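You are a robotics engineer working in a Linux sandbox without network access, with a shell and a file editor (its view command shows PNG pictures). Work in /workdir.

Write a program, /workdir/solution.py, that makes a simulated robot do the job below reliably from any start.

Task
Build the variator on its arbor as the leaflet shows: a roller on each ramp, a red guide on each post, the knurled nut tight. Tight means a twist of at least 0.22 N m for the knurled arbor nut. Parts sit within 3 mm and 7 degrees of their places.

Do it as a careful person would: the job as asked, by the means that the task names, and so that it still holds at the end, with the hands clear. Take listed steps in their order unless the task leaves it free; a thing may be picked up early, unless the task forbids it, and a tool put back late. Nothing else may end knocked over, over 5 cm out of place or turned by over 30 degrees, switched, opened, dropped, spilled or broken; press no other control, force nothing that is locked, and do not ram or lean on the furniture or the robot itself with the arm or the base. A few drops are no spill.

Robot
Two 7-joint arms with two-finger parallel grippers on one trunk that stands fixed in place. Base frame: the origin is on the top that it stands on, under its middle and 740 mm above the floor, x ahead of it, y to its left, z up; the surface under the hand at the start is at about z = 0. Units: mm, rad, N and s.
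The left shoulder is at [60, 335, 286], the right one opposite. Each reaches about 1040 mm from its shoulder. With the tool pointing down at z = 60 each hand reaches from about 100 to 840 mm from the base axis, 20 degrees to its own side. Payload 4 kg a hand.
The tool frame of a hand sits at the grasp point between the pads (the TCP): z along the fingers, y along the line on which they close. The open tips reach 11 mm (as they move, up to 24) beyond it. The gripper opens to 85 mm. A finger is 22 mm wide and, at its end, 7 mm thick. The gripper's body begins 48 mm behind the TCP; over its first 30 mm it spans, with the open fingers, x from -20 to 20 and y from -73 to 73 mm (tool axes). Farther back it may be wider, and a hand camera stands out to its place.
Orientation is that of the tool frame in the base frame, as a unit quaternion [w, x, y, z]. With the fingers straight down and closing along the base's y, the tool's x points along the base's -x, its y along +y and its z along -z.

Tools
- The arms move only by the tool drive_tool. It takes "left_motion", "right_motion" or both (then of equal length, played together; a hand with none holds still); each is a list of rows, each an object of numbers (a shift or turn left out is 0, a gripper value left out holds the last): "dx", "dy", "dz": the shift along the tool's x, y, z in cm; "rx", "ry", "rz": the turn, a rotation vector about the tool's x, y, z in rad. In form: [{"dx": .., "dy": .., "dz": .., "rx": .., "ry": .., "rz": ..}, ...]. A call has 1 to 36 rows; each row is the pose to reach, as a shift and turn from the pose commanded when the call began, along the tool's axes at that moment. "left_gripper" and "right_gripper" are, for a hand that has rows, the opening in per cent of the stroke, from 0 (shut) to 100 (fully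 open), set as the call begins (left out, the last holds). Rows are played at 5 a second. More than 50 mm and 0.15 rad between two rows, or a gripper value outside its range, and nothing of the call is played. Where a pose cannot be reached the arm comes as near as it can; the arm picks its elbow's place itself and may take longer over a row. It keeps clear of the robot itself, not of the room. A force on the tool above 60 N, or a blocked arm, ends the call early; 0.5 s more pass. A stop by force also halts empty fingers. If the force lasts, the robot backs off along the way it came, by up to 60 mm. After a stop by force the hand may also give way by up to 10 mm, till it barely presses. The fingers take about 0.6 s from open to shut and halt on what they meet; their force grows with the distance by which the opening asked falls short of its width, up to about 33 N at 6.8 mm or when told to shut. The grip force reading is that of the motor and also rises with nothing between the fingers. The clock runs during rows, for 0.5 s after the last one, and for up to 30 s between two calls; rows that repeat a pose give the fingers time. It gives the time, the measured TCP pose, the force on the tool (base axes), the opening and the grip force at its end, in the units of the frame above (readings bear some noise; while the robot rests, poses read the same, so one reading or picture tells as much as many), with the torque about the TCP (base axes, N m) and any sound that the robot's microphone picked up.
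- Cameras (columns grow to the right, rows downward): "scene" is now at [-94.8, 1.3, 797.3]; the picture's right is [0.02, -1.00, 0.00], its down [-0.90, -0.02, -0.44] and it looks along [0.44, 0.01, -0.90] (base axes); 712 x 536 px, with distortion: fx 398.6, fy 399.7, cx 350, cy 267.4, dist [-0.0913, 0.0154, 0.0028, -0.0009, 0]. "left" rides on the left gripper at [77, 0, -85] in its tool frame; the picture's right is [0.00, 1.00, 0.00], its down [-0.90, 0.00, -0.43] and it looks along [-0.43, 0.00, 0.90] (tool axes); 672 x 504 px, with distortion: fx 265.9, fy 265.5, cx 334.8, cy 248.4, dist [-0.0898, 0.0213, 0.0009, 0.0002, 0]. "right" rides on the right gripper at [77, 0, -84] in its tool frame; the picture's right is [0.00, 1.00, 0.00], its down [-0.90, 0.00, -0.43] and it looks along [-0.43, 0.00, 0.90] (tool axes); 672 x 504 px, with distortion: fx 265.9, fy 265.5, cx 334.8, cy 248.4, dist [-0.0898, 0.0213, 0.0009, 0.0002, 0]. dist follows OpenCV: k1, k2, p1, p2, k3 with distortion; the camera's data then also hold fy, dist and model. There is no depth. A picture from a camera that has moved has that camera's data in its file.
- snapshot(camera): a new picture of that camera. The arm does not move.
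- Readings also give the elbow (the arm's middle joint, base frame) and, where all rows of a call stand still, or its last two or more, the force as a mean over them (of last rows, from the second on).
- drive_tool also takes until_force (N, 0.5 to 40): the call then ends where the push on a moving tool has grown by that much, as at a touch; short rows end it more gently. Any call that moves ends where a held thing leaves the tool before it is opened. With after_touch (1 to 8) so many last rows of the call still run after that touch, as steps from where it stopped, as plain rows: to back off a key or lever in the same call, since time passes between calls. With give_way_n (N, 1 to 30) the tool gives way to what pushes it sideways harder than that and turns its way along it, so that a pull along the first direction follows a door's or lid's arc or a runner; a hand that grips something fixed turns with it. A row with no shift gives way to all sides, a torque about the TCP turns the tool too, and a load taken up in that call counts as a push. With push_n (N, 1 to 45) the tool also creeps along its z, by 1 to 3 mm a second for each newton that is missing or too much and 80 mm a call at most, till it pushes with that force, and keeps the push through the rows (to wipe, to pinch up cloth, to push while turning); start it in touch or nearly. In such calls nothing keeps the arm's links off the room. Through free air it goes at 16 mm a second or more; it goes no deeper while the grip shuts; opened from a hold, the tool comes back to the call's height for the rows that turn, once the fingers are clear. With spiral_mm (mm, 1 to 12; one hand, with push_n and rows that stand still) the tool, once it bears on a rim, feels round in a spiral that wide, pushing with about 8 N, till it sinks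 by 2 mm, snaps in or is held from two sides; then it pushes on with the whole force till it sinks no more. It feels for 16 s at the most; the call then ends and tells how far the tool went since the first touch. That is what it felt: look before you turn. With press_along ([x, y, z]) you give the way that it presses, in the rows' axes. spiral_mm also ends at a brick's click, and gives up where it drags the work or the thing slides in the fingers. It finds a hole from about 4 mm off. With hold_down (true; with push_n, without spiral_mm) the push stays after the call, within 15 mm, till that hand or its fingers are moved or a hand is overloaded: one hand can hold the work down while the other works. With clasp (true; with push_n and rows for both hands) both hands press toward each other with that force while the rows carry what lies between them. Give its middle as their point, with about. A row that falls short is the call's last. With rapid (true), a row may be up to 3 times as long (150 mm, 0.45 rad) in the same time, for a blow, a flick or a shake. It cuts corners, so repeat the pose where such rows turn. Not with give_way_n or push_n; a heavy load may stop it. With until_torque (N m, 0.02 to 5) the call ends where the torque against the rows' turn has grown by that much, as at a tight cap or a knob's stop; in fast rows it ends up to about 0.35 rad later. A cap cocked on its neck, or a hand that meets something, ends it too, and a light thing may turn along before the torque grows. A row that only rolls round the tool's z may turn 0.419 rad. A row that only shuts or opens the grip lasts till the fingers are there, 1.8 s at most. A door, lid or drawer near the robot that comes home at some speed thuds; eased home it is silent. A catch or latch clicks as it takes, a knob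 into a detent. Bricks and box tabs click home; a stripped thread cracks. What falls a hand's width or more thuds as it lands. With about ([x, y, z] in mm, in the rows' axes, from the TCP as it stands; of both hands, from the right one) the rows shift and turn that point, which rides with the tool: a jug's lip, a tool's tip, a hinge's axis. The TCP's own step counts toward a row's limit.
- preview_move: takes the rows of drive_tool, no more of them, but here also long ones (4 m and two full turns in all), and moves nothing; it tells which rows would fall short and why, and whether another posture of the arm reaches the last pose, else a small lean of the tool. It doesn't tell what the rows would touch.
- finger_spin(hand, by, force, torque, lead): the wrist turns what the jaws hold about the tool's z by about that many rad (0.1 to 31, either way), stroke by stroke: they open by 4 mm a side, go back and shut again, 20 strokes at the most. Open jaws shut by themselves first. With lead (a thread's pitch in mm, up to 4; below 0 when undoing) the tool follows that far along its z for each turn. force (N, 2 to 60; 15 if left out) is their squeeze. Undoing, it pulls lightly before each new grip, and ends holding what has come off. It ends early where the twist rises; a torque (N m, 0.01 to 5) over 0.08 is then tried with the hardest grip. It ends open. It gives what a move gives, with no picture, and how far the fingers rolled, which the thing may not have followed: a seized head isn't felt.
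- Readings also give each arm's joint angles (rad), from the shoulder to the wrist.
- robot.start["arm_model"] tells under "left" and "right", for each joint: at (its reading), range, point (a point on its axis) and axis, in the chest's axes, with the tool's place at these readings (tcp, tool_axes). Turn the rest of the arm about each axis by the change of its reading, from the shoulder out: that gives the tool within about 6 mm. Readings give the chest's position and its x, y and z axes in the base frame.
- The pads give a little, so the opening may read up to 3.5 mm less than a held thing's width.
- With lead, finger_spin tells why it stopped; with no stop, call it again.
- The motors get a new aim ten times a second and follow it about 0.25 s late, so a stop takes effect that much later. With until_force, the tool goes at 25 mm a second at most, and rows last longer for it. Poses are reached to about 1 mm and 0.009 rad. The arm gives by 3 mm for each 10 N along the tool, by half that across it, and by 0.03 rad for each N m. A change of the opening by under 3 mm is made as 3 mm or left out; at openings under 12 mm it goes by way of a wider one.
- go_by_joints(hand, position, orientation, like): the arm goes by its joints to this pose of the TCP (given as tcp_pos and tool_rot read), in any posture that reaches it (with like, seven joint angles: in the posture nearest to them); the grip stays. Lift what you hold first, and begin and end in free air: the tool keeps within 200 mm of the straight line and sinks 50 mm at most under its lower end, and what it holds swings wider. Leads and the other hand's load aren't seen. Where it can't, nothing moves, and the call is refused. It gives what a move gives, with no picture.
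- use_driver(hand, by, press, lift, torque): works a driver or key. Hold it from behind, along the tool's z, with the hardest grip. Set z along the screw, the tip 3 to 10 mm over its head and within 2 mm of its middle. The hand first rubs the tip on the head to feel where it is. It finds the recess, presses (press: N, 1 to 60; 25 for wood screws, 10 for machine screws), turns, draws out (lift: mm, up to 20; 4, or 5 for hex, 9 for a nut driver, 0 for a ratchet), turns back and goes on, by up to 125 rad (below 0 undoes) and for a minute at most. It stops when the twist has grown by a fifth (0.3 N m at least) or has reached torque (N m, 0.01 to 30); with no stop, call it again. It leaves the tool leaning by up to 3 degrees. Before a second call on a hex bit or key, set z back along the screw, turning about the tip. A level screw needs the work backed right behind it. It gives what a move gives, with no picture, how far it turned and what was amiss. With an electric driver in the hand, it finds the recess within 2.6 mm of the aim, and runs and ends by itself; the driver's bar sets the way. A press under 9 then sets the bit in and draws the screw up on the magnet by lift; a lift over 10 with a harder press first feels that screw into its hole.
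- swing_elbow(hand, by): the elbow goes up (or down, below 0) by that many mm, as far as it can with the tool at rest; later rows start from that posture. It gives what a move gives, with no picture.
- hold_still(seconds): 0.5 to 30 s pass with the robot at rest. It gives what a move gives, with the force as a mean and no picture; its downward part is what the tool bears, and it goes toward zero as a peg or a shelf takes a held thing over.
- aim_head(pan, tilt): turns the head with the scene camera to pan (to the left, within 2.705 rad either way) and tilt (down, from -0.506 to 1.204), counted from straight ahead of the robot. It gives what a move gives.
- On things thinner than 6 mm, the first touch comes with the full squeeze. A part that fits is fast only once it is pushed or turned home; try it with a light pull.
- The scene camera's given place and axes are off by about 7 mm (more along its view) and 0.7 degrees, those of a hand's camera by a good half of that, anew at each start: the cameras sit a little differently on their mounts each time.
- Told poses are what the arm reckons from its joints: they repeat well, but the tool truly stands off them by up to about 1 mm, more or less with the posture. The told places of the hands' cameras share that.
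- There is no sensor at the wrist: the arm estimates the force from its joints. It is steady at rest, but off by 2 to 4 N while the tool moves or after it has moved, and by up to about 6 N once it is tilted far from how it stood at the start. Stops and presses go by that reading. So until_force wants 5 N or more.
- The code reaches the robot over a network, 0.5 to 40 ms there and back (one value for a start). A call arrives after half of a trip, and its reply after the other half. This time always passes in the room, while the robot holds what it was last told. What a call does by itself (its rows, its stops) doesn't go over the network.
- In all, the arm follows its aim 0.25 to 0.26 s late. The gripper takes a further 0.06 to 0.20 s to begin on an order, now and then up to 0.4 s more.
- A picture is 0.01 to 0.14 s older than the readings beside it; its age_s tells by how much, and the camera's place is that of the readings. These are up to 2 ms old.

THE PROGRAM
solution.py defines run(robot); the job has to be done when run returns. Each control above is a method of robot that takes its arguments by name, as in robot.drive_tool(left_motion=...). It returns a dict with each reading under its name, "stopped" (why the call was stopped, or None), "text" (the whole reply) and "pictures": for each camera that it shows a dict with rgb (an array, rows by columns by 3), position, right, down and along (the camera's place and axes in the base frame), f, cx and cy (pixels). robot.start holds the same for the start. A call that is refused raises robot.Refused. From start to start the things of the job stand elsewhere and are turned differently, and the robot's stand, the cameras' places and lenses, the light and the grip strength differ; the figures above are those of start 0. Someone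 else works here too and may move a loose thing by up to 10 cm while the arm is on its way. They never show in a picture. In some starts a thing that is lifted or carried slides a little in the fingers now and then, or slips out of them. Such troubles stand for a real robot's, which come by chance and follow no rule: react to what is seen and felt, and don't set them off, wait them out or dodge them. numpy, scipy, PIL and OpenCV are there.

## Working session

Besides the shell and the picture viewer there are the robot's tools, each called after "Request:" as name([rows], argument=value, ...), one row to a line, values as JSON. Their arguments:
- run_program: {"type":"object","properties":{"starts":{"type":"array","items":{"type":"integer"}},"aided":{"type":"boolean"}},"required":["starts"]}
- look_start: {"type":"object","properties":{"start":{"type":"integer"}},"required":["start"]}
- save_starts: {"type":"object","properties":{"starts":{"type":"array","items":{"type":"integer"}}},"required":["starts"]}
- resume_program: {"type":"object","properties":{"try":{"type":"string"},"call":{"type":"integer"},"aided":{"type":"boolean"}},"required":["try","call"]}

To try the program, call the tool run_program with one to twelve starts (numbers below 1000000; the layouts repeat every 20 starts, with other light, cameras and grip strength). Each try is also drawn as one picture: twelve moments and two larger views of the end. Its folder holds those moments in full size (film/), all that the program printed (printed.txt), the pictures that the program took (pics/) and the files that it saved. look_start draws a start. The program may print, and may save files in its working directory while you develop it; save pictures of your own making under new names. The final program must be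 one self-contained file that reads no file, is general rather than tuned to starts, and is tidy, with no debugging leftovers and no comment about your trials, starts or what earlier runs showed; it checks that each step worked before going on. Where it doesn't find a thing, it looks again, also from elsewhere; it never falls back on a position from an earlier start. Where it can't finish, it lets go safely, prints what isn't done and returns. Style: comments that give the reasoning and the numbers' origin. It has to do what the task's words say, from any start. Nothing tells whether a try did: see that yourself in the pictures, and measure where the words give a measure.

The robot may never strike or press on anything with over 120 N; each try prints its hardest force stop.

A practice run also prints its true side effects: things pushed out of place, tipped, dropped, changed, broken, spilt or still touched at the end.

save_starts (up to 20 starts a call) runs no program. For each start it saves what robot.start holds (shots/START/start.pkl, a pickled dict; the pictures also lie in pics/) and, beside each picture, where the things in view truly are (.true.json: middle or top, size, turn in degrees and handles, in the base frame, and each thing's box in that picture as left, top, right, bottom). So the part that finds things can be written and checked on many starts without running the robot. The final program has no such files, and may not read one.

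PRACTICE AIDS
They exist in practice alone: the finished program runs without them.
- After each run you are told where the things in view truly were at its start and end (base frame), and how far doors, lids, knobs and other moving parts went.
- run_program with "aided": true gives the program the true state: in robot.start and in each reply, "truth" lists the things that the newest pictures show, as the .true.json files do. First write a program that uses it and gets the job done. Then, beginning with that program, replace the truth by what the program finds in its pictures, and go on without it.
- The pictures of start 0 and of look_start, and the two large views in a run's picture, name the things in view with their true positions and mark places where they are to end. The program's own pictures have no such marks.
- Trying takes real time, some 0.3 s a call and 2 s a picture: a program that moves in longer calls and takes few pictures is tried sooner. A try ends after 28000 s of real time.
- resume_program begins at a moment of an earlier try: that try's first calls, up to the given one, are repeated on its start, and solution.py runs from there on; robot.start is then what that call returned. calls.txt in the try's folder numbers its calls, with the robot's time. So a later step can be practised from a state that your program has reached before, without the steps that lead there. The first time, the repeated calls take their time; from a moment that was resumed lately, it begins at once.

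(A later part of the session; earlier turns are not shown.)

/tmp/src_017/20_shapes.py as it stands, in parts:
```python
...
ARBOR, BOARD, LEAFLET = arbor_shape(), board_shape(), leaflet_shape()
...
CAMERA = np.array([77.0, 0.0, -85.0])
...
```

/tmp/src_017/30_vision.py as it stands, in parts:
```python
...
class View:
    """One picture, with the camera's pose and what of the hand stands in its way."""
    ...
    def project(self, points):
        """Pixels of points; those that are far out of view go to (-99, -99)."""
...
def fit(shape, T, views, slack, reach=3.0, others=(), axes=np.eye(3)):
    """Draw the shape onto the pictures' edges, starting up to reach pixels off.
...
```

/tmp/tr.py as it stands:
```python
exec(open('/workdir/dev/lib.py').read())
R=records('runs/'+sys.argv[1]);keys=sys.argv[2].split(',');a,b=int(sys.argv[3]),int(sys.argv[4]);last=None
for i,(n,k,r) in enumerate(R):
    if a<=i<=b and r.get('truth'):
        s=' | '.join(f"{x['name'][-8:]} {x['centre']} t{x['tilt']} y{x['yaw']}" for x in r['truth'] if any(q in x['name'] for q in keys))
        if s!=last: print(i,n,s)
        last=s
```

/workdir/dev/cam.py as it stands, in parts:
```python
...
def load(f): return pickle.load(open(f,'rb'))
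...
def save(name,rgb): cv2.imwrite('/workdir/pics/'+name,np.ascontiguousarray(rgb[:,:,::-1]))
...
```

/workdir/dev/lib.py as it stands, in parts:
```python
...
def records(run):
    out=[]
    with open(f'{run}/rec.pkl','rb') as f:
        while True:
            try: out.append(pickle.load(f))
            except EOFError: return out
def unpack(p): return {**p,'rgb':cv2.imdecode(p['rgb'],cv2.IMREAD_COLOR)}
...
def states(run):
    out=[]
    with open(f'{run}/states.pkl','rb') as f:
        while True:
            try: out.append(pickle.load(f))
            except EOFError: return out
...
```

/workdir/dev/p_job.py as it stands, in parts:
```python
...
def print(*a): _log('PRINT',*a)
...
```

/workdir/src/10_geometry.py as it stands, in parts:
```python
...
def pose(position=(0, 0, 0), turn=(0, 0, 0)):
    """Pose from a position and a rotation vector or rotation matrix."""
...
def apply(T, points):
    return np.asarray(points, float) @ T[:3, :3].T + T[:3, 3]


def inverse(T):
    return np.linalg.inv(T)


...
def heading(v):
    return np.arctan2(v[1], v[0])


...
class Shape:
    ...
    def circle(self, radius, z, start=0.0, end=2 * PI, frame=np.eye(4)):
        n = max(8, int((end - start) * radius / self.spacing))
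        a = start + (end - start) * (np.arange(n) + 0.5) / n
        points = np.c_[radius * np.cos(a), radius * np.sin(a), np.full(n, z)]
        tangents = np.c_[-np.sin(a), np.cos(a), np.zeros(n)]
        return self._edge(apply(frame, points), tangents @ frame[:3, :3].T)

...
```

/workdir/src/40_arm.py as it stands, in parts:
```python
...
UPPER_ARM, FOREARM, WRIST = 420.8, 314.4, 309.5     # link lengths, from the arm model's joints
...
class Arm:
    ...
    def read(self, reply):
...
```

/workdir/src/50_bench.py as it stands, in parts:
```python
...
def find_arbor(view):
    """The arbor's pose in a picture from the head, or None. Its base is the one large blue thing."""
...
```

```bash
cd /workdir && for s in 6 19; do echo "== $s"; awk '/CHECKPOINT 14/{f=1} f' runs/022_start$s/log.txt | grep -v "  nut \[" | sed 's/  */ /g' | cut -c1-330; grep "  nut \[" runs/022_start$s/log.txt | awk '{printf "%s %s %s| ",$4,$5,$6}'; echo; done; cat /tmp/j.py
```

```text
== 6
[626 683s] CHECKPOINT 14 missing [] cpu 184
[635 690s] FOUND nut [242.71 389.9 19.5 ] tilt 0 yaw 62.1 m 0.63 true-est [0.29 0.1 0.5 ] tilt 0 yaw -109.0
[635 690s] plan left cost 7.7 span 34 stage rise 0.0 lean 0.26 [ 0. 0. 18.54]
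[639 693s] hover [0.18 0.17 0. ] score 0.60
[642 698s] grip [ 0.33 -0.09 0.09] width 33.7 34 [-0.4 0.1 0.5]
[643 700s] held true-est [-0.16 -0.43 0.63] tilt 0 yaw -109.0 est tilt 1
[646 702s] load 0.44 [-0.22 -0.12 -0.14] [ 0.07 -0.52 -0.12] w 33.7
[646 702s] held true-est [-0.47 0.23 0.13] tilt 1 yaw -126.0 est tilt 0
[646 702s] put stage [441. 396. 19.5] rise 0.0 lean 0.26
[648 704s] pause [-0.27 0.19 4.57]
[649 705s] down False [-0.47 -0.91 -0.53] [ 1. -2.8 3.1]
[661 713s] FOUND nut [441. 394.89 19.5 ] tilt 0 yaw -132.3 m 0.66 true-est [-0. 0.11 0.5 ] tilt 0 yaw -126.0
[661 713s] plan left cost 0.1 span 34 seat rise 0.0 lean 0.00 [ 0. 0. 18.54]
[665 716s] hover [-0.59 -0.02 0. ] score 0.55
[668 720s] grip [-0.01 0.03 0.16] width 33.7 34 [1.9 0.2 0.3]
[669 722s] held true-est [ 0.62 -0.17 -0.2 ] tilt 0 yaw -126.0 est tilt 0
[672 725s] load 0.44 [-0.38 0. -0.22] [-0.07 -1.24 -0. ] w 33.7
[672 725s] held true-est [-0.2 0.05 0.4 ] tilt 0 yaw -174.0 est tilt 0
[672 725s] stack [-0.07 -0.1 0. ]
[672 725s] turn 0.0
[672 725s] pulley [ 0.24 -0.02 0. ] -0.2 -> -0.3 deg true-est [-0.41 -0.11 1. ] tilt 0 yaw -90.0
[672 725s] ramp plate [-0.07 -0.05 0. ] -0.4 -> -0.5 deg true-est [-0.64 0.19 0.12] tilt 0 yaw -90.0
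[672 725s] put seat [360.49 89.69 112.5 ] rise 0.0 lean 0.01
[674 729s] stop: drive_tool stopped in row 10 (left hand): the force on the tool changed by as much as was asked; the commanded pose now lies on the row's line, as far along as the tool go
[674 729s] nut down [-0.16 0.19 8.11] [0.3 0. 1.9]
[675 779s] spin [360.87 89.33 119.03] [ 0.6 -1.4 0.5] 50.3 {'stopped': None, 'fingers rolled': 12.497, 'strokes': 5}
[676 838s] spin [360.58 89.69 116.73] [-0.6 0.7 -1.1] 50.3 {'stopped': None, 'fingers rolled': 12.497, 'strokes': 5}
[677 898s] spin [360.97 89.79 113.93] [ 0.7 -0.7 0.4] 50.3 {'stopped': None, 'fingers rolled': 12.497, 'strokes': 5}
[678 910s] stop: finger_spin the twist at the wrist rose to the torque asked for
[678 910s] spin [360.7 89.27 113.93] [ 0.7 -1.3 0.2] 50.3 {'stopped': 'the twist at the wrist rose to the torque asked for', 'fingers rolled': 0.209, 'strokes': 2}
[721 959s] stop: drive_tool stopped in row 3 (left hand): the held thing left the tool; the commanded pose is now the measured one
[725 964s] twist 0.13 idle -0.12 [ 0. -0.03 -0.06 0.07 -0.23 -0.27 -0.25 -0.13 -0.19 -0.18 0.04 0.07 -0.01 -0.02 -0. -0.06 -0.11 0.12 0.07 0.05 0.04 0.15 0.04 0.14 -0.15 -0.32 -0.16 -0.17 -0.17 -0.09 -0.13 -0.16 -0.06
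 0.1 0.04 0.2 0.06 0.04 0.11 0.03 0.02]
[727 966s] PRINT no view of the nut
[728 968s] PRINT no view of the nut
[729 970s] PRINT no view of the nut
[730 971s] PRINT no view of the nut
[731 973s] PRINT no view of the nut
[732 975s] PRINT no view of the nut
[733 976s] PRINT no view of the nut
[734 978s] PRINT no view of the nut
[735 979s] PRINT no view of the nut
[736 981s] PRINT no view of the nut
[737 982s] PRINT no view of the nut
[738 984s] PRINT no view of the nut
[739 986s] PRINT no view of the nut
[740 987s] PRINT no view of the nut
[741 988s] PRINT no clear way for the left arm
[742 989s] PRINT no clear way for the left arm
[743 990s] PRINT no clear way for the left arm
[744 991s] PRINT Not fitted: nut
[163.0] 0.0 50.3| [163.0] -0.18 50.3| [163.0] -0.19 50.3| [163.0] -0.13 51.7| [163.0] -0.14 34.0| [163.0] -0.17 33.7| [163.0] -0.04 33.7| [163.0] -0.33 33.3| [163.0] -0.36 33.3| [163.0] -0.36 32.6| [163.0] -0.26 32.6| [163.0] -0.31 32.6| [163.0] -0.28 32.6| [163.0] -0.04 32.6| [162.0] -0.05 33.3| [162.0] -0.14 34.0| [162.0] -0.11 34.0| [162.0] -0.12 34.0| [161.0] -0.22 34.3| [161.0] -0.24 34.7| [160.0] -0.01 34.7| [160.0] -0.04 34.7| [160.0] -0.06 34.7| [160.0] -0.07 35.4| [159.0] 0.02 35.4| [159.0] -0.09 35.4| [159.0] 0.02 35.4| [158.0] -0.27 34.7| [158.0] -0.47 34.3| [158.0] -0.25 34.3| [157.0] -0.24 34.3| [157.0] -0.27 34.0| [157.0] -0.17 34.0| [156.0] -0.27 34.0| [156.0] -0.33 34.0| [155.0] -0.22 34.0| [154.0] 0.02 33.7| [154.0] -0.04 33.7| [153.0] 0.06 33.7| [164.0] -0.02 0.0| [164.0] -0.03 0.0| [164.0] 0.02 0.0| [164.0] 0.01 0.0| [164.0] -0.06 0.0| 
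== 19
[614 667s] CHECKPOINT 14 missing [] cpu 155
[623 675s] FOUND nut [188.08 381.68 7.5 ] tilt 0 yaw 46.9 m 0.50 true-est [0.92 0.32 0.5 ] tilt 0 yaw 129.0
[623 675s] plan right cost 2.8 span 34 seat rise 0.0 lean 0.00 [ 8. -0. 18.54]
[630 689s] hover [0.41 0.41 0. ] score 0.42
[632 692s] PRINT the fingers met something beside the nut
[647 711s] FOUND nut [188.16 381.64 7.5 ] tilt 0 yaw -174.4 m 0.53 true-est [0.84 0.36 0.5 ] tilt 0 yaw 129.0
[647 711s] plan right cost 2.7 span 34 seat rise 0.0 lean 0.00 [ 8. 0. 18.54]
[654 724s] hover [0.21 0.86 0. ] score 0.43
[657 728s] grip [-0.17 -0.04 -0.34] width 34.0 34 [-1.4 0.6 -0.2]
[658 730s] held true-est [-0.45 0.16 -0.26] tilt 0 yaw 129.0 est tilt 0
[661 734s] load 0.45 [-0.83 0.05 -0.45] [ 0.11 -2.11 0.01] w 34.0
[661 734s] held true-est [-0.47 0.2 -0.01] tilt 1 yaw 153.0 est tilt 0
[661 734s] stack [ 0.04 -0.1 0. ]
[661 734s] turn 0.6
[661 734s] pulley [0.07 0.71 0. ] 1.2 -> 0.8 deg true-est [ 0.23 -0.6 1. ] tilt 0 yaw -89.0
[661 734s] ramp plate [0.13 0.54 0. ] 0.7 -> 0.7 deg true-est [ 0.37 -0.84 0.12] tilt 0 yaw -89.0
[661 734s] put seat [360.27 90.88 112.5 ] rise 0.0 lean 0.02
[663 737s] stop: drive_tool stopped in row 8 (right hand): the force on the tool changed by as much as was asked; the commanded pose now lies on the row's line, as far along as the tool go
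[663 737s] nut down [-0.34 -0.79 7.91] [-1.4 -1.2 -2.7]
[664 788s] spin [357.52 84.07 118.31] [-0.2 0.3 -2.1] 49.2 {'stopped': None, 'fingers rolled': 12.497, 'strokes': 5}
[665 847s] spin [357.36 84.49 115.8 ] [-1.5 1.1 -0.7] 49.2 {'stopped': None, 'fingers rolled': 12.497, 'strokes': 5}
[666 906s] spin [358.47 83.89 113.4 ] [-1.1 2.3 -3. ] 49.2 {'stopped': None, 'fingers rolled': 12.497, 'strokes': 5}
[667 919s] stop: finger_spin the twist at the wrist rose to the torque asked for
[667 919s] spin [356.18 85.31 113.58] [ 0. 2.2 -1.5] 50.5 {'stopped': 'the twist at the wrist rose to the torque asked for', 'fingers rolled': 0.192, 'strokes': 2}
[714 974s] twist 0.00 idle 0.12 [ 0. -0.05 -0.17 -0.15 -0.14 -0.16 -0.15 -0.13 -0.12 -0.11 -0.22 -0.15 -0.05 -0.09 -0.08 -0.01 0. -0.2 -0.14 -0.03 -0.09 -0.09 -0.1 -0.08 -0.12 -0.12 -0.07 -0.11 -0.12 -0.23 -0.22 -0.17 -0.15
 -0.12 -0.14 -0.15 -0.16 -0.15 -0.21 -0.13 -0.09]
[716 977s] stop: drive_tool stopped in row 1 (right hand): the held thing left the tool; the commanded pose is now the measured one
[716 977s] PRINT the right arm was held up: stopped in row 1 (right hand): the held thing left the tool; the commanded pose is now the measured one
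[718 981s] PRINT no view of the nut
[719 982s] PRINT no view of the nut
[720 984s] PRINT no view of the nut
[721 985s] PRINT no view of the nut
[722 987s] PRINT no view of the nut
[723 988s] PRINT no view of the nut
[724 990s] PRINT no view of the nut
[725 992s] PRINT no view of the nut
[726 993s] PRINT no view of the nut
[727 995s] PRINT no view of the nut
[728 996s] PRINT no view of the nut
[729 998s] PRINT no view of the nut
[730 999s] PRINT no view of the nut
[731 1001s] PRINT no view of the nut
[732 1002s] PRINT no clear way for the right arm
[733 1002s] PRINT no clear way for the right arm
[734 1003s] PRINT no clear way for the right arm
[735 1004s] PRINT Not fitted: nut
[157.0] 0.08 50.5| [157.0] 0.06 50.5| [157.0] 0.15 50.5| [157.0] 0.11 50.5| [157.0] 0.04 34.0| [157.0] -0.07 34.0| [157.0] -0.05 34.0| [158.0] -0.05 34.0| [158.0] -0.07 34.0| [158.0] -0.06 34.0| [158.0] -0.03 33.5| [158.0] -0.03 33.5| [158.0] -0.01 33.5| [158.0] -0.12 33.5| [158.0] -0.05 33.5| [159.0] 0.06 18.0| [159.0] 0.02 18.0| [159.0] 0.03 18.0| [160.0] 0.1 18.0| [160.0] 0.11 18.0| [160.0] -0.08 18.0| [160.0] -0.02 18.0| [160.0] 0.09 18.0| [160.0] 0.04 18.0| [160.0] 0.04 18.0| [160.0] 0.03 18.0| [160.0] 0.05 18.0| [160.0] 0.02 18.0| [161.0] 0.02 18.0| [162.0] 0.07 18.0| [162.0] 0.05 18.0| [162.0] 0.04 18.0| [165.0] -0.07 18.5| [165.0] -0.06 18.5| [165.0] 0.01 18.5| [166.0] 0.03 18.5| [167.0] 0.06 18.5| [167.0] 0.06 18.5| [167.0] 0.03 18.5| [167.0] 0.05 18.5| [167.0] 0.04 18.5| [167.0] -0.03 18.5| [168.0] 0.05 18.5| [168.0] 0.1 18.5| 
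exec(open('/workdir/dev/lib.py').read())
R=records('runs/'+sys.argv[1]);h=sys.argv[2];a,b=int(sys.argv[3]),int(sys.argv[4])
for i in range(a,min(b+1,len(R))):
    n,k,r=R[i]
    if n=='snapshot': continue
    if n=='preview_move': print(i,n,r.get('text','')[:260].replace('\n',' ')); continue
    print(i,n[:5],len(k.get(h+'_motion',[])),r.get(h+'_tcp_pos'),r.get(h+'_joint angles'),'el',r.get(h+'_elbow'),r.get(h+'_force'),r.get(h+'_width'),str(r.get('stopped'))[:60])
```

```bash
cd /workdir && python /tmp/j.py 022_start6 left 678 728 | cut -c1-190; python /tmp/j.py 022_start13 right 637 686 | cut -c1-190 | awk 'NR<8||NR%4==0'
```

```text
678 finge 0 [360.5, 90.1, 132.3] [-0.112, 0.761, -1.211, 1.96, 0.836, 1.025, 2.738] el [343.1, 370.9, 595.1] [0.7, -1.3, 0.2] 50.3 the twist at the wrist rose to the torque asked for
679 drive 13 [360.1, 90.2, 132.2] [0.007, 1.587, -2.114, 1.967, 1.37, 2.051, 3.058] el [480.9, 342.0, 285.3] [1.4, -1.3, 0.7] 50.3 None
680 drive 13 [359.0, 90.0, 132.3] [0.007, 1.585, -2.112, 1.969, 1.368, 2.049, 3.063] el [480.9, 342.0, 285.3] [2.2, -0.3, 0.2] 50.3 None
681 drive 3 [356.1, 90.2, 132.4] [0.012, 1.581, -2.11, 1.981, 1.367, 2.047, 3.063] el [481.0, 340.2, 287.0] [2.2, 0.4, -1.7] 50.3 None
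682 drive 3 [352.9, 90.2, 132.1] [0.014, 1.58, -2.11, 1.988, 1.361, 2.044, 3.06] el [481.0, 338.8, 287.1] [0.1, 0.4, -0.9] 50.3 None
683 drive 3 [350.5, 89.9, 132.0] [0.017, 1.578, -2.108, 1.998, 1.36, 2.042, 3.061] el [481.0, 337.1, 288.2] [1.2, 0.0, -0.7] 50.3 None
684 drive 3 [349.7, 90.0, 132.2] [0.021, 1.573, -2.107, 2.011, 1.363, 2.042, 3.063] el [481.1, 336.2, 290.1] [6.2, -1.6, -1.2] 51.7 None
685 drive 1 [352.8, 88.5, 134.7] [0.021, 1.567, -2.11, 2.005, 1.368, 2.042, 3.072] el [480.9, 336.1, 293.2] [15.4, -6.2, 0.4] 34.0 None
686 drive 3 [352.3, 88.6, 134.8] [0.023, 1.562, -2.107, 2.019, 1.374, 2.042, 3.068] el [481.1, 335.1, 295.0] [20.2, -4.5, 0.2] 34.0 None
687 drive 3 [350.4, 88.9, 135.8] [0.035, 1.564, -2.115, 2.026, 1.374, 2.058, 3.065] el [480.9, 329.9, 294.2] [23.5, -6.3, 1.0] 33.7 None
688 drive 3 [347.9, 89.0, 137.0] [0.04, 1.559, -2.115, 2.04, 1.372, 2.056, 3.068] el [481.1, 327.9, 297.0] [24.8, -6.6, 5.3] 33.7 None
689 drive 3 [345.7, 88.9, 137.8] [0.045, 1.552, -2.115, 2.049, 1.368, 2.056, 3.065] el [481.1, 325.9, 299.1] [24.7, -5.7, 8.5] 33.3 None
690 drive 3 [343.4, 88.6, 138.6] [0.052, 1.546, -2.114, 2.056, 1.365, 2.056, 3.07] el [481.1, 323.1, 300.8] [26.2, -7.9, 8.4] 33.3 None
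691 drive 3 [340.4, 87.9, 139.1] [0.052, 1.545, -2.117, 2.07, 1.365, 2.051, 3.075] el [481.0, 323.0, 301.9] [26.0, -7.9, 11.4] 32.6 None
692 drive 3 [338.3, 88.1, 139.7] [0.059, 1.536, -2.114, 2.08, 1.361, 2.049, 3.065] el [480.1, 320.1, 306.0] [29.2, -7.0, 10.9] 32.6 None
693 drive 3 [336.0, 87.9, 140.4] [0.065, 1.531, -2.112, 2.089, 1.36, 2.049, 3.065] el [479.9, 317.9, 307.9] [29.2, -7.1, 11.5] 32.6 None
694 drive 3 [333.0, 87.6, 140.6] [0.073, 1.539, -2.126, 2.1, 1.358, 2.058, 3.065] el [479.9, 315.1, 305.0] [26.6, -9.7, 13.6] 32.6 None
695 drive 3 [330.4, 87.4, 140.7] [0.08, 1.532, -2.124, 2.112, 1.356, 2.056, 3.06] el [479.9, 312.1, 307.1] [27.9, -11.9, 14.1] 32.6 None
696 drive 3 [327.0, 87.0, 141.0] [0.086, 1.527, -2.122, 2.126, 1.354, 2.053, 3.056] el [480.2, 308.9, 309.8] [28.4, -10.4, 15.7] 33.3 None
697 drive 3 [322.6, 86.3, 139.6] [0.096, 1.525, -2.117, 2.129, 1.347, 2.051, 3.06] el [479.9, 305.0, 310.0] [22.6, -11.8, 13.4] 34.0 None
698 drive 3 [320.2, 86.3, 139.5] [0.098, 1.525, -2.121, 2.133, 1.342, 2.047, 3.068] el [480.0, 304.1, 310.0] [20.6, -12.1, 12.7] 34.0 None
699 drive 3 [317.0, 86.2, 139.3] [0.103, 1.522, -2.119, 2.147, 1.34, 2.044, 3.061] el [479.1, 302.0, 312.0] [20.8, -13.7, 13.4] 34.0 None
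700 drive 3 [314.2, 86.5, 139.2] [0.11, 1.518, -2.117, 2.152, 1.335, 2.044, 3.067] el [479.1, 299.2, 313.2] [21.8, -11.0, 11.6] 34.3 None
701 drive 3 [309.9, 86.3, 139.2] [0.129, 1.52, -2.124, 2.164, 1.33, 2.056, 3.061] el [477.9, 290.9, 311.9] [18.3, -13.6, 12.9] 34.7 None
702 drive 3 [307.6, 86.4, 139.2] [0.133, 1.518, -2.124, 2.171, 1.326, 2.054, 3.063] el [478.1, 290.0, 312.9] [19.6, -13.8, 14.5] 34.7 None
703 drive 3 [304.8, 86.4, 138.8] [0.14, 1.515, -2.121, 2.18, 1.323, 2.053, 3.061] el [477.9, 287.1, 315.2] [18.4, -14.1, 13.9] 34.7 None
704 drive 3 [301.8, 86.5, 138.3] [0.147, 1.511, -2.119, 2.187, 1.319, 2.051, 3.067] el [477.2, 284.2, 316.1] [18.2, -14.1, 14.9] 34.7 None
705 drive 3 [299.1, 86.7, 137.5] [0.152, 1.508, -2.119, 2.197, 1.316, 2.047, 3.063] el [477.0, 282.0, 317.1] [18.3, -16.3, 15.4] 35.4 None
706 drive 3 [296.0, 86.8, 137.1] [0.159, 1.506, -2.117, 2.208, 1.314, 2.046, 3.067] el [476.9, 279.2, 319.0] [15.4, -15.2, 13.2] 35.4 None
707 drive 3 [292.7, 86.9, 136.8] [0.164, 1.503, -2.117, 2.218, 1.309, 2.042, 3.065] el [475.9, 276.0, 320.0] [13.5, -14.5, 11.6] 35.4 None
708 drive 3 [290.3, 86.9, 136.3] [0.178, 1.506, -2.119, 2.218, 1.304, 2.054, 3.063] el [476.0, 270.0, 318.2] [10.9, -15.5, 12.8] 35.4 None
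709 drive 3 [286.7, 86.7, 135.1] [0.185, 1.506, -2.121, 2.238, 1.306, 2.047, 3.067] el [474.9, 268.0, 319.0] [13.9, -19.2, 7.4] 34.7 None
710 drive 3 [283.5, 87.3, 134.6] [0.195, 1.503, -2.115, 2.241, 1.297, 2.047, 3.068] el [474.1, 264.1, 320.0] [15.1, -18.3, 6.9] 34.3 None
711 drive 3 [281.1, 87.9, 134.3] [0.202, 1.497, -2.114, 2.25, 1.293, 2.047, 3.072] el [473.8, 260.1, 322.2] [12.0, -20.0, 6.5] 34.3 None
712 drive 3 [278.6, 88.2, 134.0] [0.209, 1.492, -2.112, 2.26, 1.29, 2.044, 3.065] el [473.0, 256.9, 324.1] [14.0, -18.7, 5.8] 34.3 None
713 drive 3 [276.5, 88.7, 133.5] [0.216, 1.491, -2.11, 2.267, 1.286, 2.044, 3.07] el [472.1, 255.1, 325.1] [12.2, -16.5, 5.5] 34.0 None
714 drive 3 [274.3, 89.1, 133.2] [0.227, 1.496, -2.119, 2.272, 1.283, 2.054, 3.07] el [472.0, 250.0, 323.0] [10.2, -15.9, 7.8] 34.0 None
715 drive 3 [271.7, 89.9, 132.5] [0.237, 1.491, -2.114, 2.285, 1.279, 2.051, 3.063] el [471.1, 246.1, 325.1] [13.8, -15.7, 8.7] 34.0 None
716 drive 3 [269.2, 90.2, 131.8] [0.243, 1.489, -2.115, 2.29, 1.276, 2.051, 3.07] el [469.9, 243.9, 325.2] [9.9, -15.4, 6.5] 34.0 None
717 drive 3 [266.5, 91.0, 131.4] [0.251, 1.484, -2.112, 2.302, 1.271, 2.047, 3.065] el [469.0, 241.1, 328.1] [10.3, -16.3, 5.3] 34.0 None
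718 drive 3 [263.5, 91.8, 130.7] [0.26, 1.48, -2.108, 2.311, 1.267, 2.044, 3.065] el [467.9, 237.2, 329.1] [9.3, -16.9, 6.1] 33.7 None
719 drive 3 [261.4, 92.4, 130.4] [0.264, 1.478, -2.108, 2.318, 1.262, 2.042, 3.068] el [467.8, 234.9, 330.0] [8.7, -16.6, 2.8] 33.7 None
720 drive 3 [258.8, 93.6, 129.4] [0.281, 1.48, -2.11, 2.327, 1.257, 2.053, 3.063] el [466.0, 229.1, 328.9] [9.0, -13.0, 3.8] 33.7 None
721 drive 3 [254.9, 98.9, 126.0] [0.286, 1.482, -2.107, 2.344, 1.243, 2.047, 3.061] el [466.0, 227.0, 329.0] [0.0, -0.5, -1.2] 0.0 stopped in row 3 (left hand): the held thing left the tool;
722 drive 3 [252.8, 99.9, 126.3] [0.295, 1.473, -2.103, 2.356, 1.237, 2.046, 3.056] el [464.9, 223.0, 332.0] [0.4, -1.8, -1.9] 0.0 None
723 drive 3 [249.9, 99.8, 125.0] [0.302, 1.473, -2.101, 2.36, 1.234, 2.042, 3.063] el [464.1, 219.8, 332.1] [0.9, -1.3, -0.5] 0.0 None
724 drive 3 [248.6, 100.1, 125.3] [0.311, 1.468, -2.1, 2.368, 1.232, 2.042, 3.061] el [461.9, 216.1, 335.1] [2.0, -2.7, -1.5] 0.0 None
725 drive 3 [246.2, 101.2, 125.2] [0.319, 1.466, -2.098, 2.37, 1.223, 2.04, 3.07] el [460.8, 213.0, 335.1] [1.0, -1.7, 0.1] 0.0 None
726 drive 1 [246.2, 101.1, 125.2] [0.319, 1.466, -2.098, 2.37, 1.223, 2.04, 3.07] el [461.0, 213.0, 336.1] [1.1, -1.7, 0.0] 43.9 None
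727 drive 6 [243.1, 104.5, 154.5] [0.314, 1.398, -2.164, 2.334, 1.138, 2.046, 3.072] el [457.9, 216.0, 362.9] [0.5, 0.2, -2.0] 43.9 None
728 drive 1 [243.0, 105.4, 154.7] [0.314, 1.393, -2.166, 2.342, 1.136, 2.044, 3.065] el [458.0, 217.1, 366.0] [0.6, -1.0, -2.5] 46.9 None
637 finge 0 [310.0, 90.9, 131.6] [1.477, 0.663, 0.682, 1.658, -0.461, 0.965, -2.941] el [90.9, -68.9, 614.9] [0.4, 0.3, 0.1] 50.4 the twist at the wrist rose to the torque asked for
638 drive 14 [309.8, 91.0, 131.6] [1.716, 1.503, 2.035, 1.667, -1.449, 1.99, -3.063] el [12.9, 88.0, 309.1] [-0.2, 0.5, 1.5] 50.4 None
639 drive 14 [309.7, 90.3, 131.1] [1.696, 1.543, 2.087, 1.669, -1.485, 2.049, -3.056] el [22.1, 88.9, 292.0] [0.6, 0.2, 1.0] 50.4 None
640 drive 3 [308.5, 89.1, 131.9] [1.698, 1.541, 2.089, 1.672, -1.482, 2.049, -3.053] el [21.0, 89.2, 293.0] [0.7, 0.7, 0.9] 50.4 None
641 drive 3 [307.4, 88.1, 132.1] [1.702, 1.541, 2.089, 1.677, -1.478, 2.049, -3.06] el [20.1, 88.9, 292.9] [0.6, 0.4, 0.9] 50.4 None
642 drive 3 [306.3, 87.3, 132.8] [1.703, 1.539, 2.091, 1.681, -1.475, 2.051, -3.056] el [19.0, 89.1, 294.0] [0.3, 0.9, 0.0] 50.4 None
643 drive 3 [304.6, 86.8, 132.9] [1.707, 1.539, 2.091, 1.686, -1.471, 2.051, -3.053] el [17.9, 89.0, 293.9] [0.6, 1.2, 0.6] 50.4 None
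644 drive 1 [304.7, 89.5, 133.4] [1.709, 1.538, 2.091, 1.679, -1.475, 2.049, -3.06] el [16.7, 88.9, 294.0] [2.1, 7.6, 0.0] 34.0 None
648 drive 3 [303.8, 84.5, 136.3] [1.712, 1.524, 2.086, 1.733, -1.482, 2.042, -3.051] el [15.9, 88.1, 300.0] [1.5, 23.7, 2.5] 34.0 None
652 drive 3 [302.7, 76.0, 140.8] [1.712, 1.508, 2.091, 1.789, -1.477, 2.039, -3.054] el [16.1, 88.0, 306.9] [-3.7, 28.4, 12.2] 34.0 None
656 drive 3 [303.6, 64.9, 144.8] [1.7, 1.497, 2.1, 1.838, -1.47, 2.053, -3.047] el [20.9, 88.1, 311.1] [-3.5, 29.7, 19.2] 34.4 None
660 drive 3 [306.0, 50.1, 143.3] [1.688, 1.494, 2.098, 1.873, -1.443, 2.047, -3.065] el [26.0, 89.0, 313.1] [-2.4, 20.6, 19.3] 34.9 None
664 drive 3 [306.8, 38.1, 143.0] [1.677, 1.482, 2.094, 1.936, -1.44, 2.042, -3.046] el [30.0, 89.0, 317.8] [-2.7, 19.6, 19.3] 34.4 None
668 drive 3 [306.7, 27.1, 144.0] [1.658, 1.471, 2.098, 1.983, -1.433, 2.056, -3.039] el [39.0, 88.8, 321.8] [-5.8, 20.1, 22.6] 35.1 None
672 drive 3 [306.7, 24.3, 144.3] [1.648, 1.452, 2.082, 2.016, -1.44, 2.051, -3.04] el [43.0, 88.0, 330.2] [1.0, 14.5, 1.1] 35.1 None
676 drive 3 [305.9, 13.0, 144.8] [1.634, 1.436, 2.08, 2.063, -1.428, 2.047, -3.047] el [48.2, 88.0, 336.9] [-1.9, 13.6, 4.1] 35.6 None
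680 drive 3 [305.4, 9.1, 145.2] [1.625, 1.421, 2.072, 2.089, -1.426, 2.046, -3.049] el [52.9, 87.0, 343.0] [3.5, 11.2, -0.2] 35.6 None
684 drive 3 [304.6, 1.0, 144.6] [1.609, 1.407, 2.063, 2.128, -1.419, 2.044, -3.054] el [59.0, 85.9, 349.1] [3.2, 5.1, 1.5] 36.0 stopped in row 3 (right hand): the held thing left the tool;
```

```bash
cd /workdir && for s in 2 7 14 18; do grep "  nut \[" runs/022_start$s/log.txt | tr -d '[]' | awk '{printf "%d %s %s| ",$4,$5,$6}'; echo; echo; done; awk '/CHECKPOINT 1 /{f=1} f' runs/022_start4/log.txt | head -32 | sed 's/  */ /g' | cut -c1-200;  python /tmp/tr.py 022_start4 boss,pulley 135 230 | cut -c1-150
```

```text
45 0.0 50.5| 45 0.02 50.5| 45 0.01 50.5| 45 0.04 50.5| 44 0.32 33.7| 42 0.1 33.7| 41 0.46 33.7| 39 0.26 33.7| 38 0.4 33.7| 38 0.22 34.0| 38 0.2 34.0| 38 0.17 34.0| 38 0.1 34.0| 37 0.15 34.0| 37 -0.06 33.7| 37 0.05 33.7| 37 0.05 33.7| 37 0.0 33.3| 37 -0.01 33.3| 37 0.17 32.7| 37 0.18 32.7| 36 0.29 32.7| 35 0.34 32.7| 34 0.29 33.3| 33 0.35 33.3| 32 0.51 33.3| 32 0.5 33.7| 

19 0.03 50.4| 19 0.03 50.4| 19 -0.03 50.4| 19 0.04 50.4| 18 0.27 33.9| 16 0.32 33.9| 15 0.24 33.9| 15 0.32 33.9| 15 0.27 33.9| 15 0.16 33.9| 15 0.18 33.6| 15 0.13 33.6| 15 0.02 33.6| 15 0.07 33.2| 15 0.06 33.2| 15 0.28 32.9| 14 0.36 32.9| 13 0.48 32.9| 11 0.44 32.9| 

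40 0.08 50.4| 40 -0.03 50.4| 40 0.09 50.4| 40 0.13 50.4| 40 0.45 33.5| 40 0.34 33.5| 40 0.5 33.5| 40 0.34 34.1| 40 0.26 34.1| 40 0.28 34.1| 40 0.16 34.1| 40 0.24 34.1| 40 0.19 34.1| 40 0.23 33.5| 40 0.19 33.5| 40 0.03 33.5| 40 0.15 33.3| 40 0.06 33.3| 40 0.41 32.8| 39 0.41 32.8| 39 0.55 33.3| 39 0.32 33.3| 39 0.36 33.5| 39 0.39 33.5| 39 0.39 33.5| 39 0.42 34.1| 38 0.32 34.1| 38 0.2 34.1| 38 0.15 34.1| 38 0.13 34.1| 38 0.26 34.1| 38 0.26 33.5| 38 0.16 33.5| 38 0.25 33.5| 38 0.2 33.3| 38 0.01 33.3| 38 0.35 32.8| 38 0.54 32.8| 38 0.55 33.3| 

11 -0.02 50.0| 11 0.0 50.0| 11 0.03 50.0| 11 0.02 50.0| 10 0.06 34.0| 8 0.16 34.0| 7 0.17 34.0| 5 0.19 34.0| 3 0.21 34.0| 1 0.11 34.0| 0 0.13 34.0| -2 0.17 34.0| -4 0.28 34.0| -5 0.24 34.0| -6 0.26 34.0| -8 0.26 34.0| -8 0.33 34.0| -8 0.3 34.0| -8 0.32 34.0| -8 0.11 33.5| -8 0.25 33.5| -8 0.09 33.5| -8 0.1 33.5| -8 0.05 33.2| -8 0.09 33.2| -9 0.16 32.8| -9 0.29 32.8| -10 0.34 32.8| -11 0.41 32.8| -13 0.38 32.8| -14 0.46 32.8| -15 0.52 32.8| 

[126 175s] CHECKPOINT 1 missing [] cpu 88
[135 181s] FOUND drive boss [176.9 142.04 12. ] tilt 90 yaw -179.7 m 0.39 true-est [ 0.1 -1.04 0. ] tilt 90 yaw -90.0
[135 181s] plan right cost 10.9 span 24 stage rise 0.0 lean 0.52 [-2.6 -0. 21.33]
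[140 192s] hover [-0.53 -0.47 0. ] score 0.44
[143 196s] grip [ 0.02 -0.15 0.73] width 23.6 24 [-0.4 0.1 3.1]
[144 199s] held true-est [0.71 0.23 0. ] tilt 90 yaw -90.0 est tilt 90
[147 202s] alt 0.48 [-1.24 0.1 -3.06] [ 0. -13.21 0.02]
[147 202s] alt 0.47 [-0.42 0.11 -3.11] [ 0.02 -9.7 0.21]
[147 202s] alt 0.43 [ 0.61 0.24 -5.64] [ 0.08 -13.71 0.52]
[147 202s] load 0.40 [-0.38 0.24 -0.03] [0.01 0.27 0.1 ] w 23.6
[147 202s] held true-est [-0.34 -0.1 0.38] tilt 180 yaw -79.0 est tilt 180
[147 202s] put stage [531. 306. 16.5] rise 0.0 lean 1.04
[149 205s] pause [ 1.04 0.85 10.01]
[150 208s] stop: drive_tool stopped in row 6 (right hand): the force on the tool changed by as much as was asked; the commanded pose now lies on the row's line, as far along as the tool go
[150 208s] down True [1.14 2.25 8.51] [-1.4 -1.3 1.5]
[150 208s] PRINT something is in the way where the drive boss was to be set down
[154 212s] alt 0.46 [-0.23 0.07 -7.11] [ 0.06 -22.45 0.46]
[154 212s] alt 0.43 [-0.14 0.02 -4.69] [ 0.05 -14.43 0.43]
[154 212s] alt 0.43 [ 0.22 0.08 -3.79] [ 0.05 -9.87 0.52]
[154 212s] load 0.39 [-0.63 0.14 0.01] [-0.03 -0.61 -0.33] w 23.6
[154 212s] held true-est [ 0.07 0.47 -0.42] tilt 180 yaw -56.0 est tilt 180
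[154 212s] put stage [594. 387. 16.5] rise 0.0 lean 1.05
[156 215s] pause [-0.15 0.17 4.36]
[157 216s] down False [ 0.25 -0.43 -1.34] [-0.2 -1.1 -0.2]
[160 219s] PRINT no view of the drive boss
[176 239s] FOUND drive boss [595.39 387.65 16.5 ] tilt 0 yaw -145.5 m 0.53 true-est [-0.39 -0.65 0.5 ] tilt 179 yaw -56.0
[176 239s] plan left cost 0.0 span 24 seat rise 0.0 lean 0.00 [-0. 0. 22.83]
[180 242s] hover [0.01 0.26 0. ] score -0.03
[180 242s] PRINT the drive boss is no longer seen where it was
[190 247s] PRINT The drive boss is not where it was; looking round there.
[211 275s] stop: drive_tool stopped in row 4 (left hand): the arm was blocked (hand on something outside); the commanded pose is now the measured one
[220 285s] stop: drive_tool stopped in row 4 (left hand): the arm was blocked (hand on something outside); the commanded pose is now the measured one
135 snapshot ive boss [177.0, 141.0, 12.0] t90 y-90.0 | r pulley [395.0, 280.0, 33.0] t0 y-90.0
144 drive_tool ive boss [177.0, 141.0, 42.0] t90 y-90.0 | r pulley [395.0, 280.0, 33.0] t0 y-90.0
146 drive_tool ive boss [532.0, 306.0, 44.0] t180 y-79.0 | r pulley [395.0, 280.0, 33.0] t1 y-90.0
147 snapshot ive boss [532.0, 306.0, 43.0] t180 y-79.0 | r pulley [395.0, 280.0, 33.0] t1 y-90.0
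148 drive_tool ive boss [532.0, 306.0, 42.0] t179 y-79.0 | r pulley [395.0, 281.0, 33.0] t1 y-90.0
149 drive_tool ive boss [532.0, 307.0, 27.0] t179 y-79.0 | r pulley [398.0, 282.0, 35.0] t13 y-96.0
150 drive_tool ive boss [532.0, 308.0, 26.0] t179 y-78.0 | r pulley [397.0, 283.0, 35.0] t11 y-100.0
151 drive_tool ive boss [533.0, 308.0, 66.0] t179 y-78.0 | r pulley [394.0, 281.0, 33.0] t0 y-107.0
153 drive_tool ive boss [594.0, 387.0, 42.0] t180 y-56.0 | r pulley [394.0, 281.0, 33.0] t0 y-107.0
155 drive_tool ive boss [594.0, 387.0, 41.0] t180 y-56.0 | r pulley [394.0, 281.0, 33.0] t0 y-107.0
156 drive_tool ive boss [594.0, 388.0, 23.0] t179 y-56.0 | r pulley [394.0, 281.0, 33.0] t0 y-107.0
157 drive_tool ive boss [595.0, 387.0, 17.0] t179 y-56.0 | r pulley [394.0, 281.0, 33.0] t0 y-107.0
178 drive_tool ive boss [677.0, 372.0, 17.0] t180 y-46.0 | r pulley [394.0, 281.0, 33.0] t0 y-107.0
```

```bash
cd /workdir && grep -B12 -A6 "was blocked" runs/022_start7/log.txt | sed 's/  */ /g' | cut -c1-200 | head -30; python /tmp/j.py 022_start7 right 640 656 | cut -c1-220
```

```text
[622 731s] put seat [329.11 74.8 93.5 ] rise 0.0 lean 0.00
[624 735s] pause [-0.67 0.11 15.72]
[625 736s] down False [ 0.93 -0.99 -0.78] [-0.5 0. 0.3]
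[637 746s] turn -1.7
[637 746s] pulley [-0.28 -0.25 0. ] -0.3 -> -0.2 deg true-est [-0.51 0.07 1. ] tilt 0 yaw -90.0
[637 746s] ramp plate [-0.64 -0.45 0. ] 0.2 -> -0.2 deg true-est [-0.37 -0.35 0.12] tilt 0 yaw -90.0
[637 746s] re 0.67 [-0.13 0.39 0.64]
[637 746s] FOUND guide [329.85 74.17 94.03] tilt 0 yaw 60.8 m 0.66 true-est [ 0.15 -0.17 -0.03] tilt 0 yaw 61.0
[637 746s] seat off [0.12 0.32 0.53] angle 1.0
[637 746s] CHECKPOINT 12 missing [] cpu 162
[646 755s] FOUND guide [ 466.67 -225.43 9. ] tilt 90 yaw -99.0 m 0.64 true-est [ 0.33 -0.57 -0. ] tilt 90 yaw 80.0
[646 755s] plan right cost 10.4 span 12 stage rise 0.0 lean 0.79 [ 0. 0. 23.7]
[651 789s] stop: drive_tool stopped in row 15 (right hand): the arm was blocked (forearm on something outside); the commanded pose is now the measured one
[651 789s] PRINT the right arm was held up: stopped in row 15 (right hand): the arm was blocked (forearm on something outside); the commanded pose is now the measured one
[661 796s] FOUND guide [ 466.06 -226.12 9. ] tilt 90 yaw 79.6 m 0.61 true-est [ 0.94 0.12 -0. ] tilt 90 yaw 80.0
[661 796s] plan right cost 14.4 span 12 stage rise 0.0 lean 0.26 [-4. 0. 21.2]
[665 820s] hover [-0.44 0.38 0. ] score 0.60
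[668 824s] grip [0.57 0.24 0.16] width 11.9 12 [-0.1 1.4 3. ]
[669 826s] held true-est [ 1.6 -1.02 -0.03] tilt 90 yaw 80.0 est tilt 90
[674 834s] load 0.49 [0.22 0.07 0.05] [-0. 0.05 0.15] w 11.9
641 preview_move every row is in reach
642 drive 0 [229.7, -580.7, 285.2] [-1.581, 0.047, -0.623, 1.895, 0.031, 1.21, -0.026] el [52.9, -345.9, 706.1] [-0.9, 2.2, 1.3] 84.7 None
644 preview_move every row is in reach
645 drive 0 [229.9, -580.6, 285.3] [-1.58, 0.047, -0.623, 1.895, 0.031, 1.21, -0.026] el [52.9, -345.9, 706.1] [-0.9, 2.2, 1.3] 84.7 None
647 preview_move every row is in reach
648 drive 0 [229.9, -580.5, 285.2] [-1.58, 0.047, -0.623, 1.895, 0.03, 1.21, -0.026] el [52.9, -345.9, 706.1] [-1.0, 2.2, 1.4] 84.7 None
649 drive 0 [229.9, -580.6, 285.2] [-1.58, 0.047, -0.623, 1.895, 0.031, 1.21, -0.026] el [52.9, -345.9, 706.1] [-1.0, 2.2, 1.4] 84.7 None
650 preview_move every row is in reach
651 drive 15 [458.9, -292.4, 87.5] [-0.372, 1.094, -0.714, 1.279, 0.3, 1.583, -0.59] el [404.0, -470.9, 483.0] [-0.6, 1.4, 2.9] 19.6 stopped in row 15 (right hand): the arm was blocked (forearm
652 drive 1 [458.8, -292.4, 87.5] [-0.372, 1.094, -0.714, 1.279, 0.3, 1.583, -0.59] el [404.0, -470.9, 483.0] [-0.6, 1.4, 2.8] 22.4 None
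653 preview_move every row is in reach
654 drive 9 [455.6, -284.9, 74.1] [-0.421, 0.712, -0.787, 1.97, 0.731, 0.766, -0.55] el [305.1, -447.0, 607.2] [-1.2, 1.3, 1.4] 85.0 None
656 preview_move every row is in reach
```

```bash
cd /workdir && cat > /tmp/w.py <<'E'
exec(open('/workdir/dev/lib.py').read())
R=records('runs/'+sys.argv[1]);h=sys.argv[2];st=states('runs/'+sys.argv[1])[0]
print('leaflet',st['leaflet'][:3,3],heading(st['leaflet'][:3,0]))
for i in map(int,sys.argv[3:]):
    n,k,r=R[i]
    if h+'_tool_rot' not in r: continue
    w,*q=r[h+'_tool_rot'];T=pose(r[h+'_tcp_pos'],Rotation.from_quat([*q,w]).as_matrix())
    print(i,'tcp',T[:3,3],'wrist',apply(T,(0,0,-WRIST)),'cam',apply(T,CAMERA),'el',r[h+'_elbow'],r[h+'_joint angles'],r[h+'_width'],r['time_s'],str(r['stopped'])[:70])
E
python /tmp/w.py 022_start7 right 649 651; python /tmp/w.py 022_start4 left 160 162 165 168 171 174 175 176 177 178 179 208 209 210 211 220; python - <<'E'
import json
for s in (4,7): print([ (x['name'],x['centre'],x['size'],x['yaw']) for x in json.load(open(f'/workdir/shots/{s}/pics/000_scene.true.json'))['things'] if 'leaflet' in x['name']])
E
sed -n '650,652p' runs/022_start7/calls.txt; ls runs/022_start7/pics | wc -l
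```

```text
leaflet [469.81  69.89  -2.63] -0.03631695244509822
649 tcp [ 229.9 -580.6  285.2] wrist [ 230.45 -580.89  594.7 ] cam [ 273.34 -644.36  370.06] el [52.9, -345.9, 706.1] [-1.58, 0.047, -0.623, 1.895, 0.031, 1.21, -0.026] 84.7 784.8 None
651 tcp [ 458.9 -292.4   87.5] wrist [ 648.04 -349.24  325.8 ] cam [ 568.21 -323.03  103.83] el [404.0, -470.9, 483.0] [-0.372, 1.094, -0.714, 1.279, 0.3, 1.583, -0.59] 19.6 789.0 stopped in row 15 (right hand): the arm was blocked (forearm on someth
leaflet [515.94  22.82  -3.12] -0.017531604547525562
160 tcp [229.3 580.4 284.9] wrist [229.3 580.4 594.4] cam [272.7 644.  369.9] el [61.9, 339.0, 707.0] [-0.609, 0.01, 0.379, 1.927, -0.003, 1.206, 0.017] 85.2 219.0 None
162 tcp [229.3 580.4 284.9] wrist [229.3 580.4 594.4] cam [272.7 644.  369.9] el [61.9, 339.0, 707.0] [-0.609, 0.01, 0.379, 1.927, -0.003, 1.206, 0.017] 85.2 223.3 None
165 tcp [229.3 580.4 284.9] wrist [229.3 580.4 594.4] cam [272.7 644.  369.9] el [61.9, 339.0, 707.0] [-0.609, 0.01, 0.379, 1.927, -0.005, 1.206, 0.017] 85.2 230.0 None
175 tcp [574.4 329.1  80.4] wrist [573.78 329.07 389.9 ] cam [650.8  337.24 165.55] el [340.1, 322.9, 600.0] [0.042, 0.726, 0.07, 1.576, -0.063, 0.841, -0.054] 85.2 239.4 None
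178 tcp [595.2 388.5  70.7] wrist [594.56 389.09 380.2 ] cam [671.76 394.97 155.85] el [356.0, 359.0, 583.1] [-0.079, 0.785, 0.056, 1.489, -0.054, 0.869, 0.072] 30.7 241.6 None
208 tcp [658.9 446.7  80.6] wrist [657.82 448.33 390.09] cam [676.77 372.32 166.06] el [379.0, 446.1, 534.1] [-0.333, 0.942, -0.295, 1.147, 0.264, 1.086, 1.363] 85.2 273.5 None
211 tcp [673.9 428.6  88.7] wrist [689.59 430.29 397.8 ] cam [702.8  356.1  172.74] el [398.0, 428.8, 516.1] [-0.271, 0.997, -0.271, 0.993, 0.241, 1.232, 1.274] 84.9 275.4 stopped in row 4 (left hand): the arm was blocked (hand on something o
220 tcp [671.6 317.1  87.4] wrist [698.2  320.04 395.74] cam [692.19 393.73 170.21] el [410.0, 278.0, 515.0] [0.164, 0.99, 0.361, 1.011, -0.319, 1.274, -1.232] 84.9 285.0 stopped in row 4 (left hand): the arm was blocked (hand on something o
[]
[('variator leaflet', [563.0, 67.0, 133.0], [420.0, 193.0, 265.0], -92.0)]
650 784.9 s preview_move
651 789.0 s drive_tool
652 790.2 s drive_tool
390
```

View /workdir/runs/022_start7/film.png

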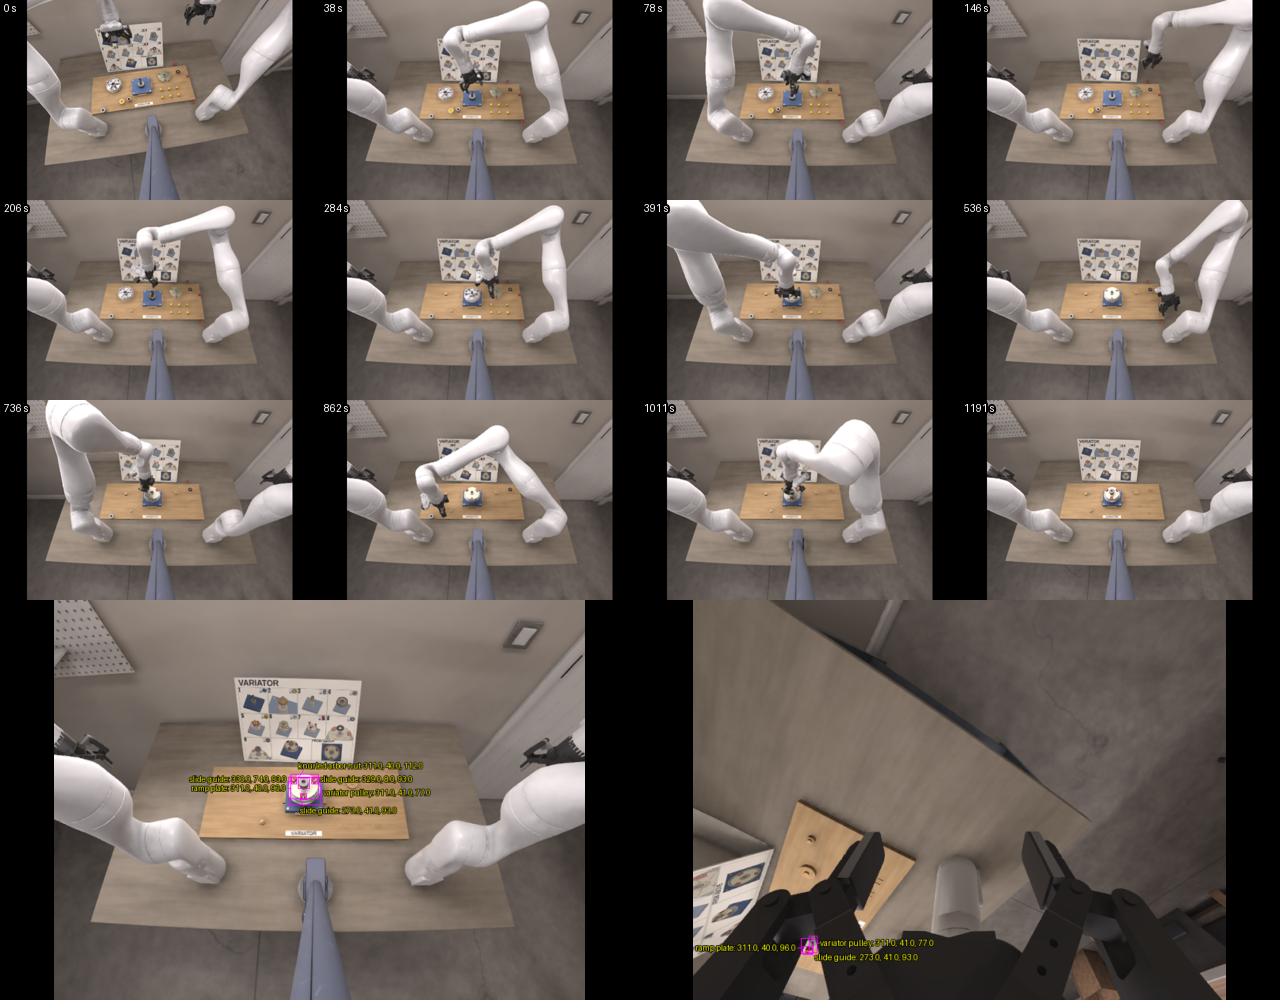

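```bash
cd /workdir && cat > /tmp/wall.py <<'E'
exec(open('/workdir/dev/lib.py').read())
ims=[]
for run in sys.argv[1:]:
    R=[];f=open(f'runs/{run}/rec.pkl','rb')
    while True:
        n,k,r=pickle.load(f)
        if n=='snapshot' and k['camera']=='scene': break
    v=View(unpack(r['pictures']['scene']));st=states('runs/'+run)[0]
    im=v.rgb.copy();A=st['arbor'];L=st['leaflet']
    a=fit(BOARD,find_arbor(v),[v],(3,3,15,.01,.01,.02),6);M=a@inverse(A)
    for dx,c in((190,(255,0,0)),(222,(0,255,0))):
        for y in np.arange(-700,700,25):
            u=v.project(apply(M,[L[0,3]+dx,y,0]));cv2.circle(im,tuple(int(x) for x in u),1,c,-1)
    print(run,A[:2,3],L[:2,3],L[0,3]-A[0,3])
    ims.append(im[20:420,30:680])
cam.save('a.png',np.vstack([np.hstack(ims[i:i+2]) for i in range(0,len(ims),2)]))
E
python /tmp/wall.py 022_start4 022_start7 022_start12 022_start6 022_start18 022_start2
```

```text
022_start4 [360.71  90.91] [515.94  22.82] 155.23231657069505
022_start7 [310.04  40.48] [469.81  69.89] 159.77103660533697
022_start12 [310.48  40.18] [459.98  99.12] 149.4956319205341
022_start6 [360.21  90.18] [506.73  90.26] 146.5155251409019
022_start18 [360.15  91.15] [525.13  49.46] 164.97594766903893
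022_start2 [359.71 140.77] [520.85 102.23] 161.14635391622102
```

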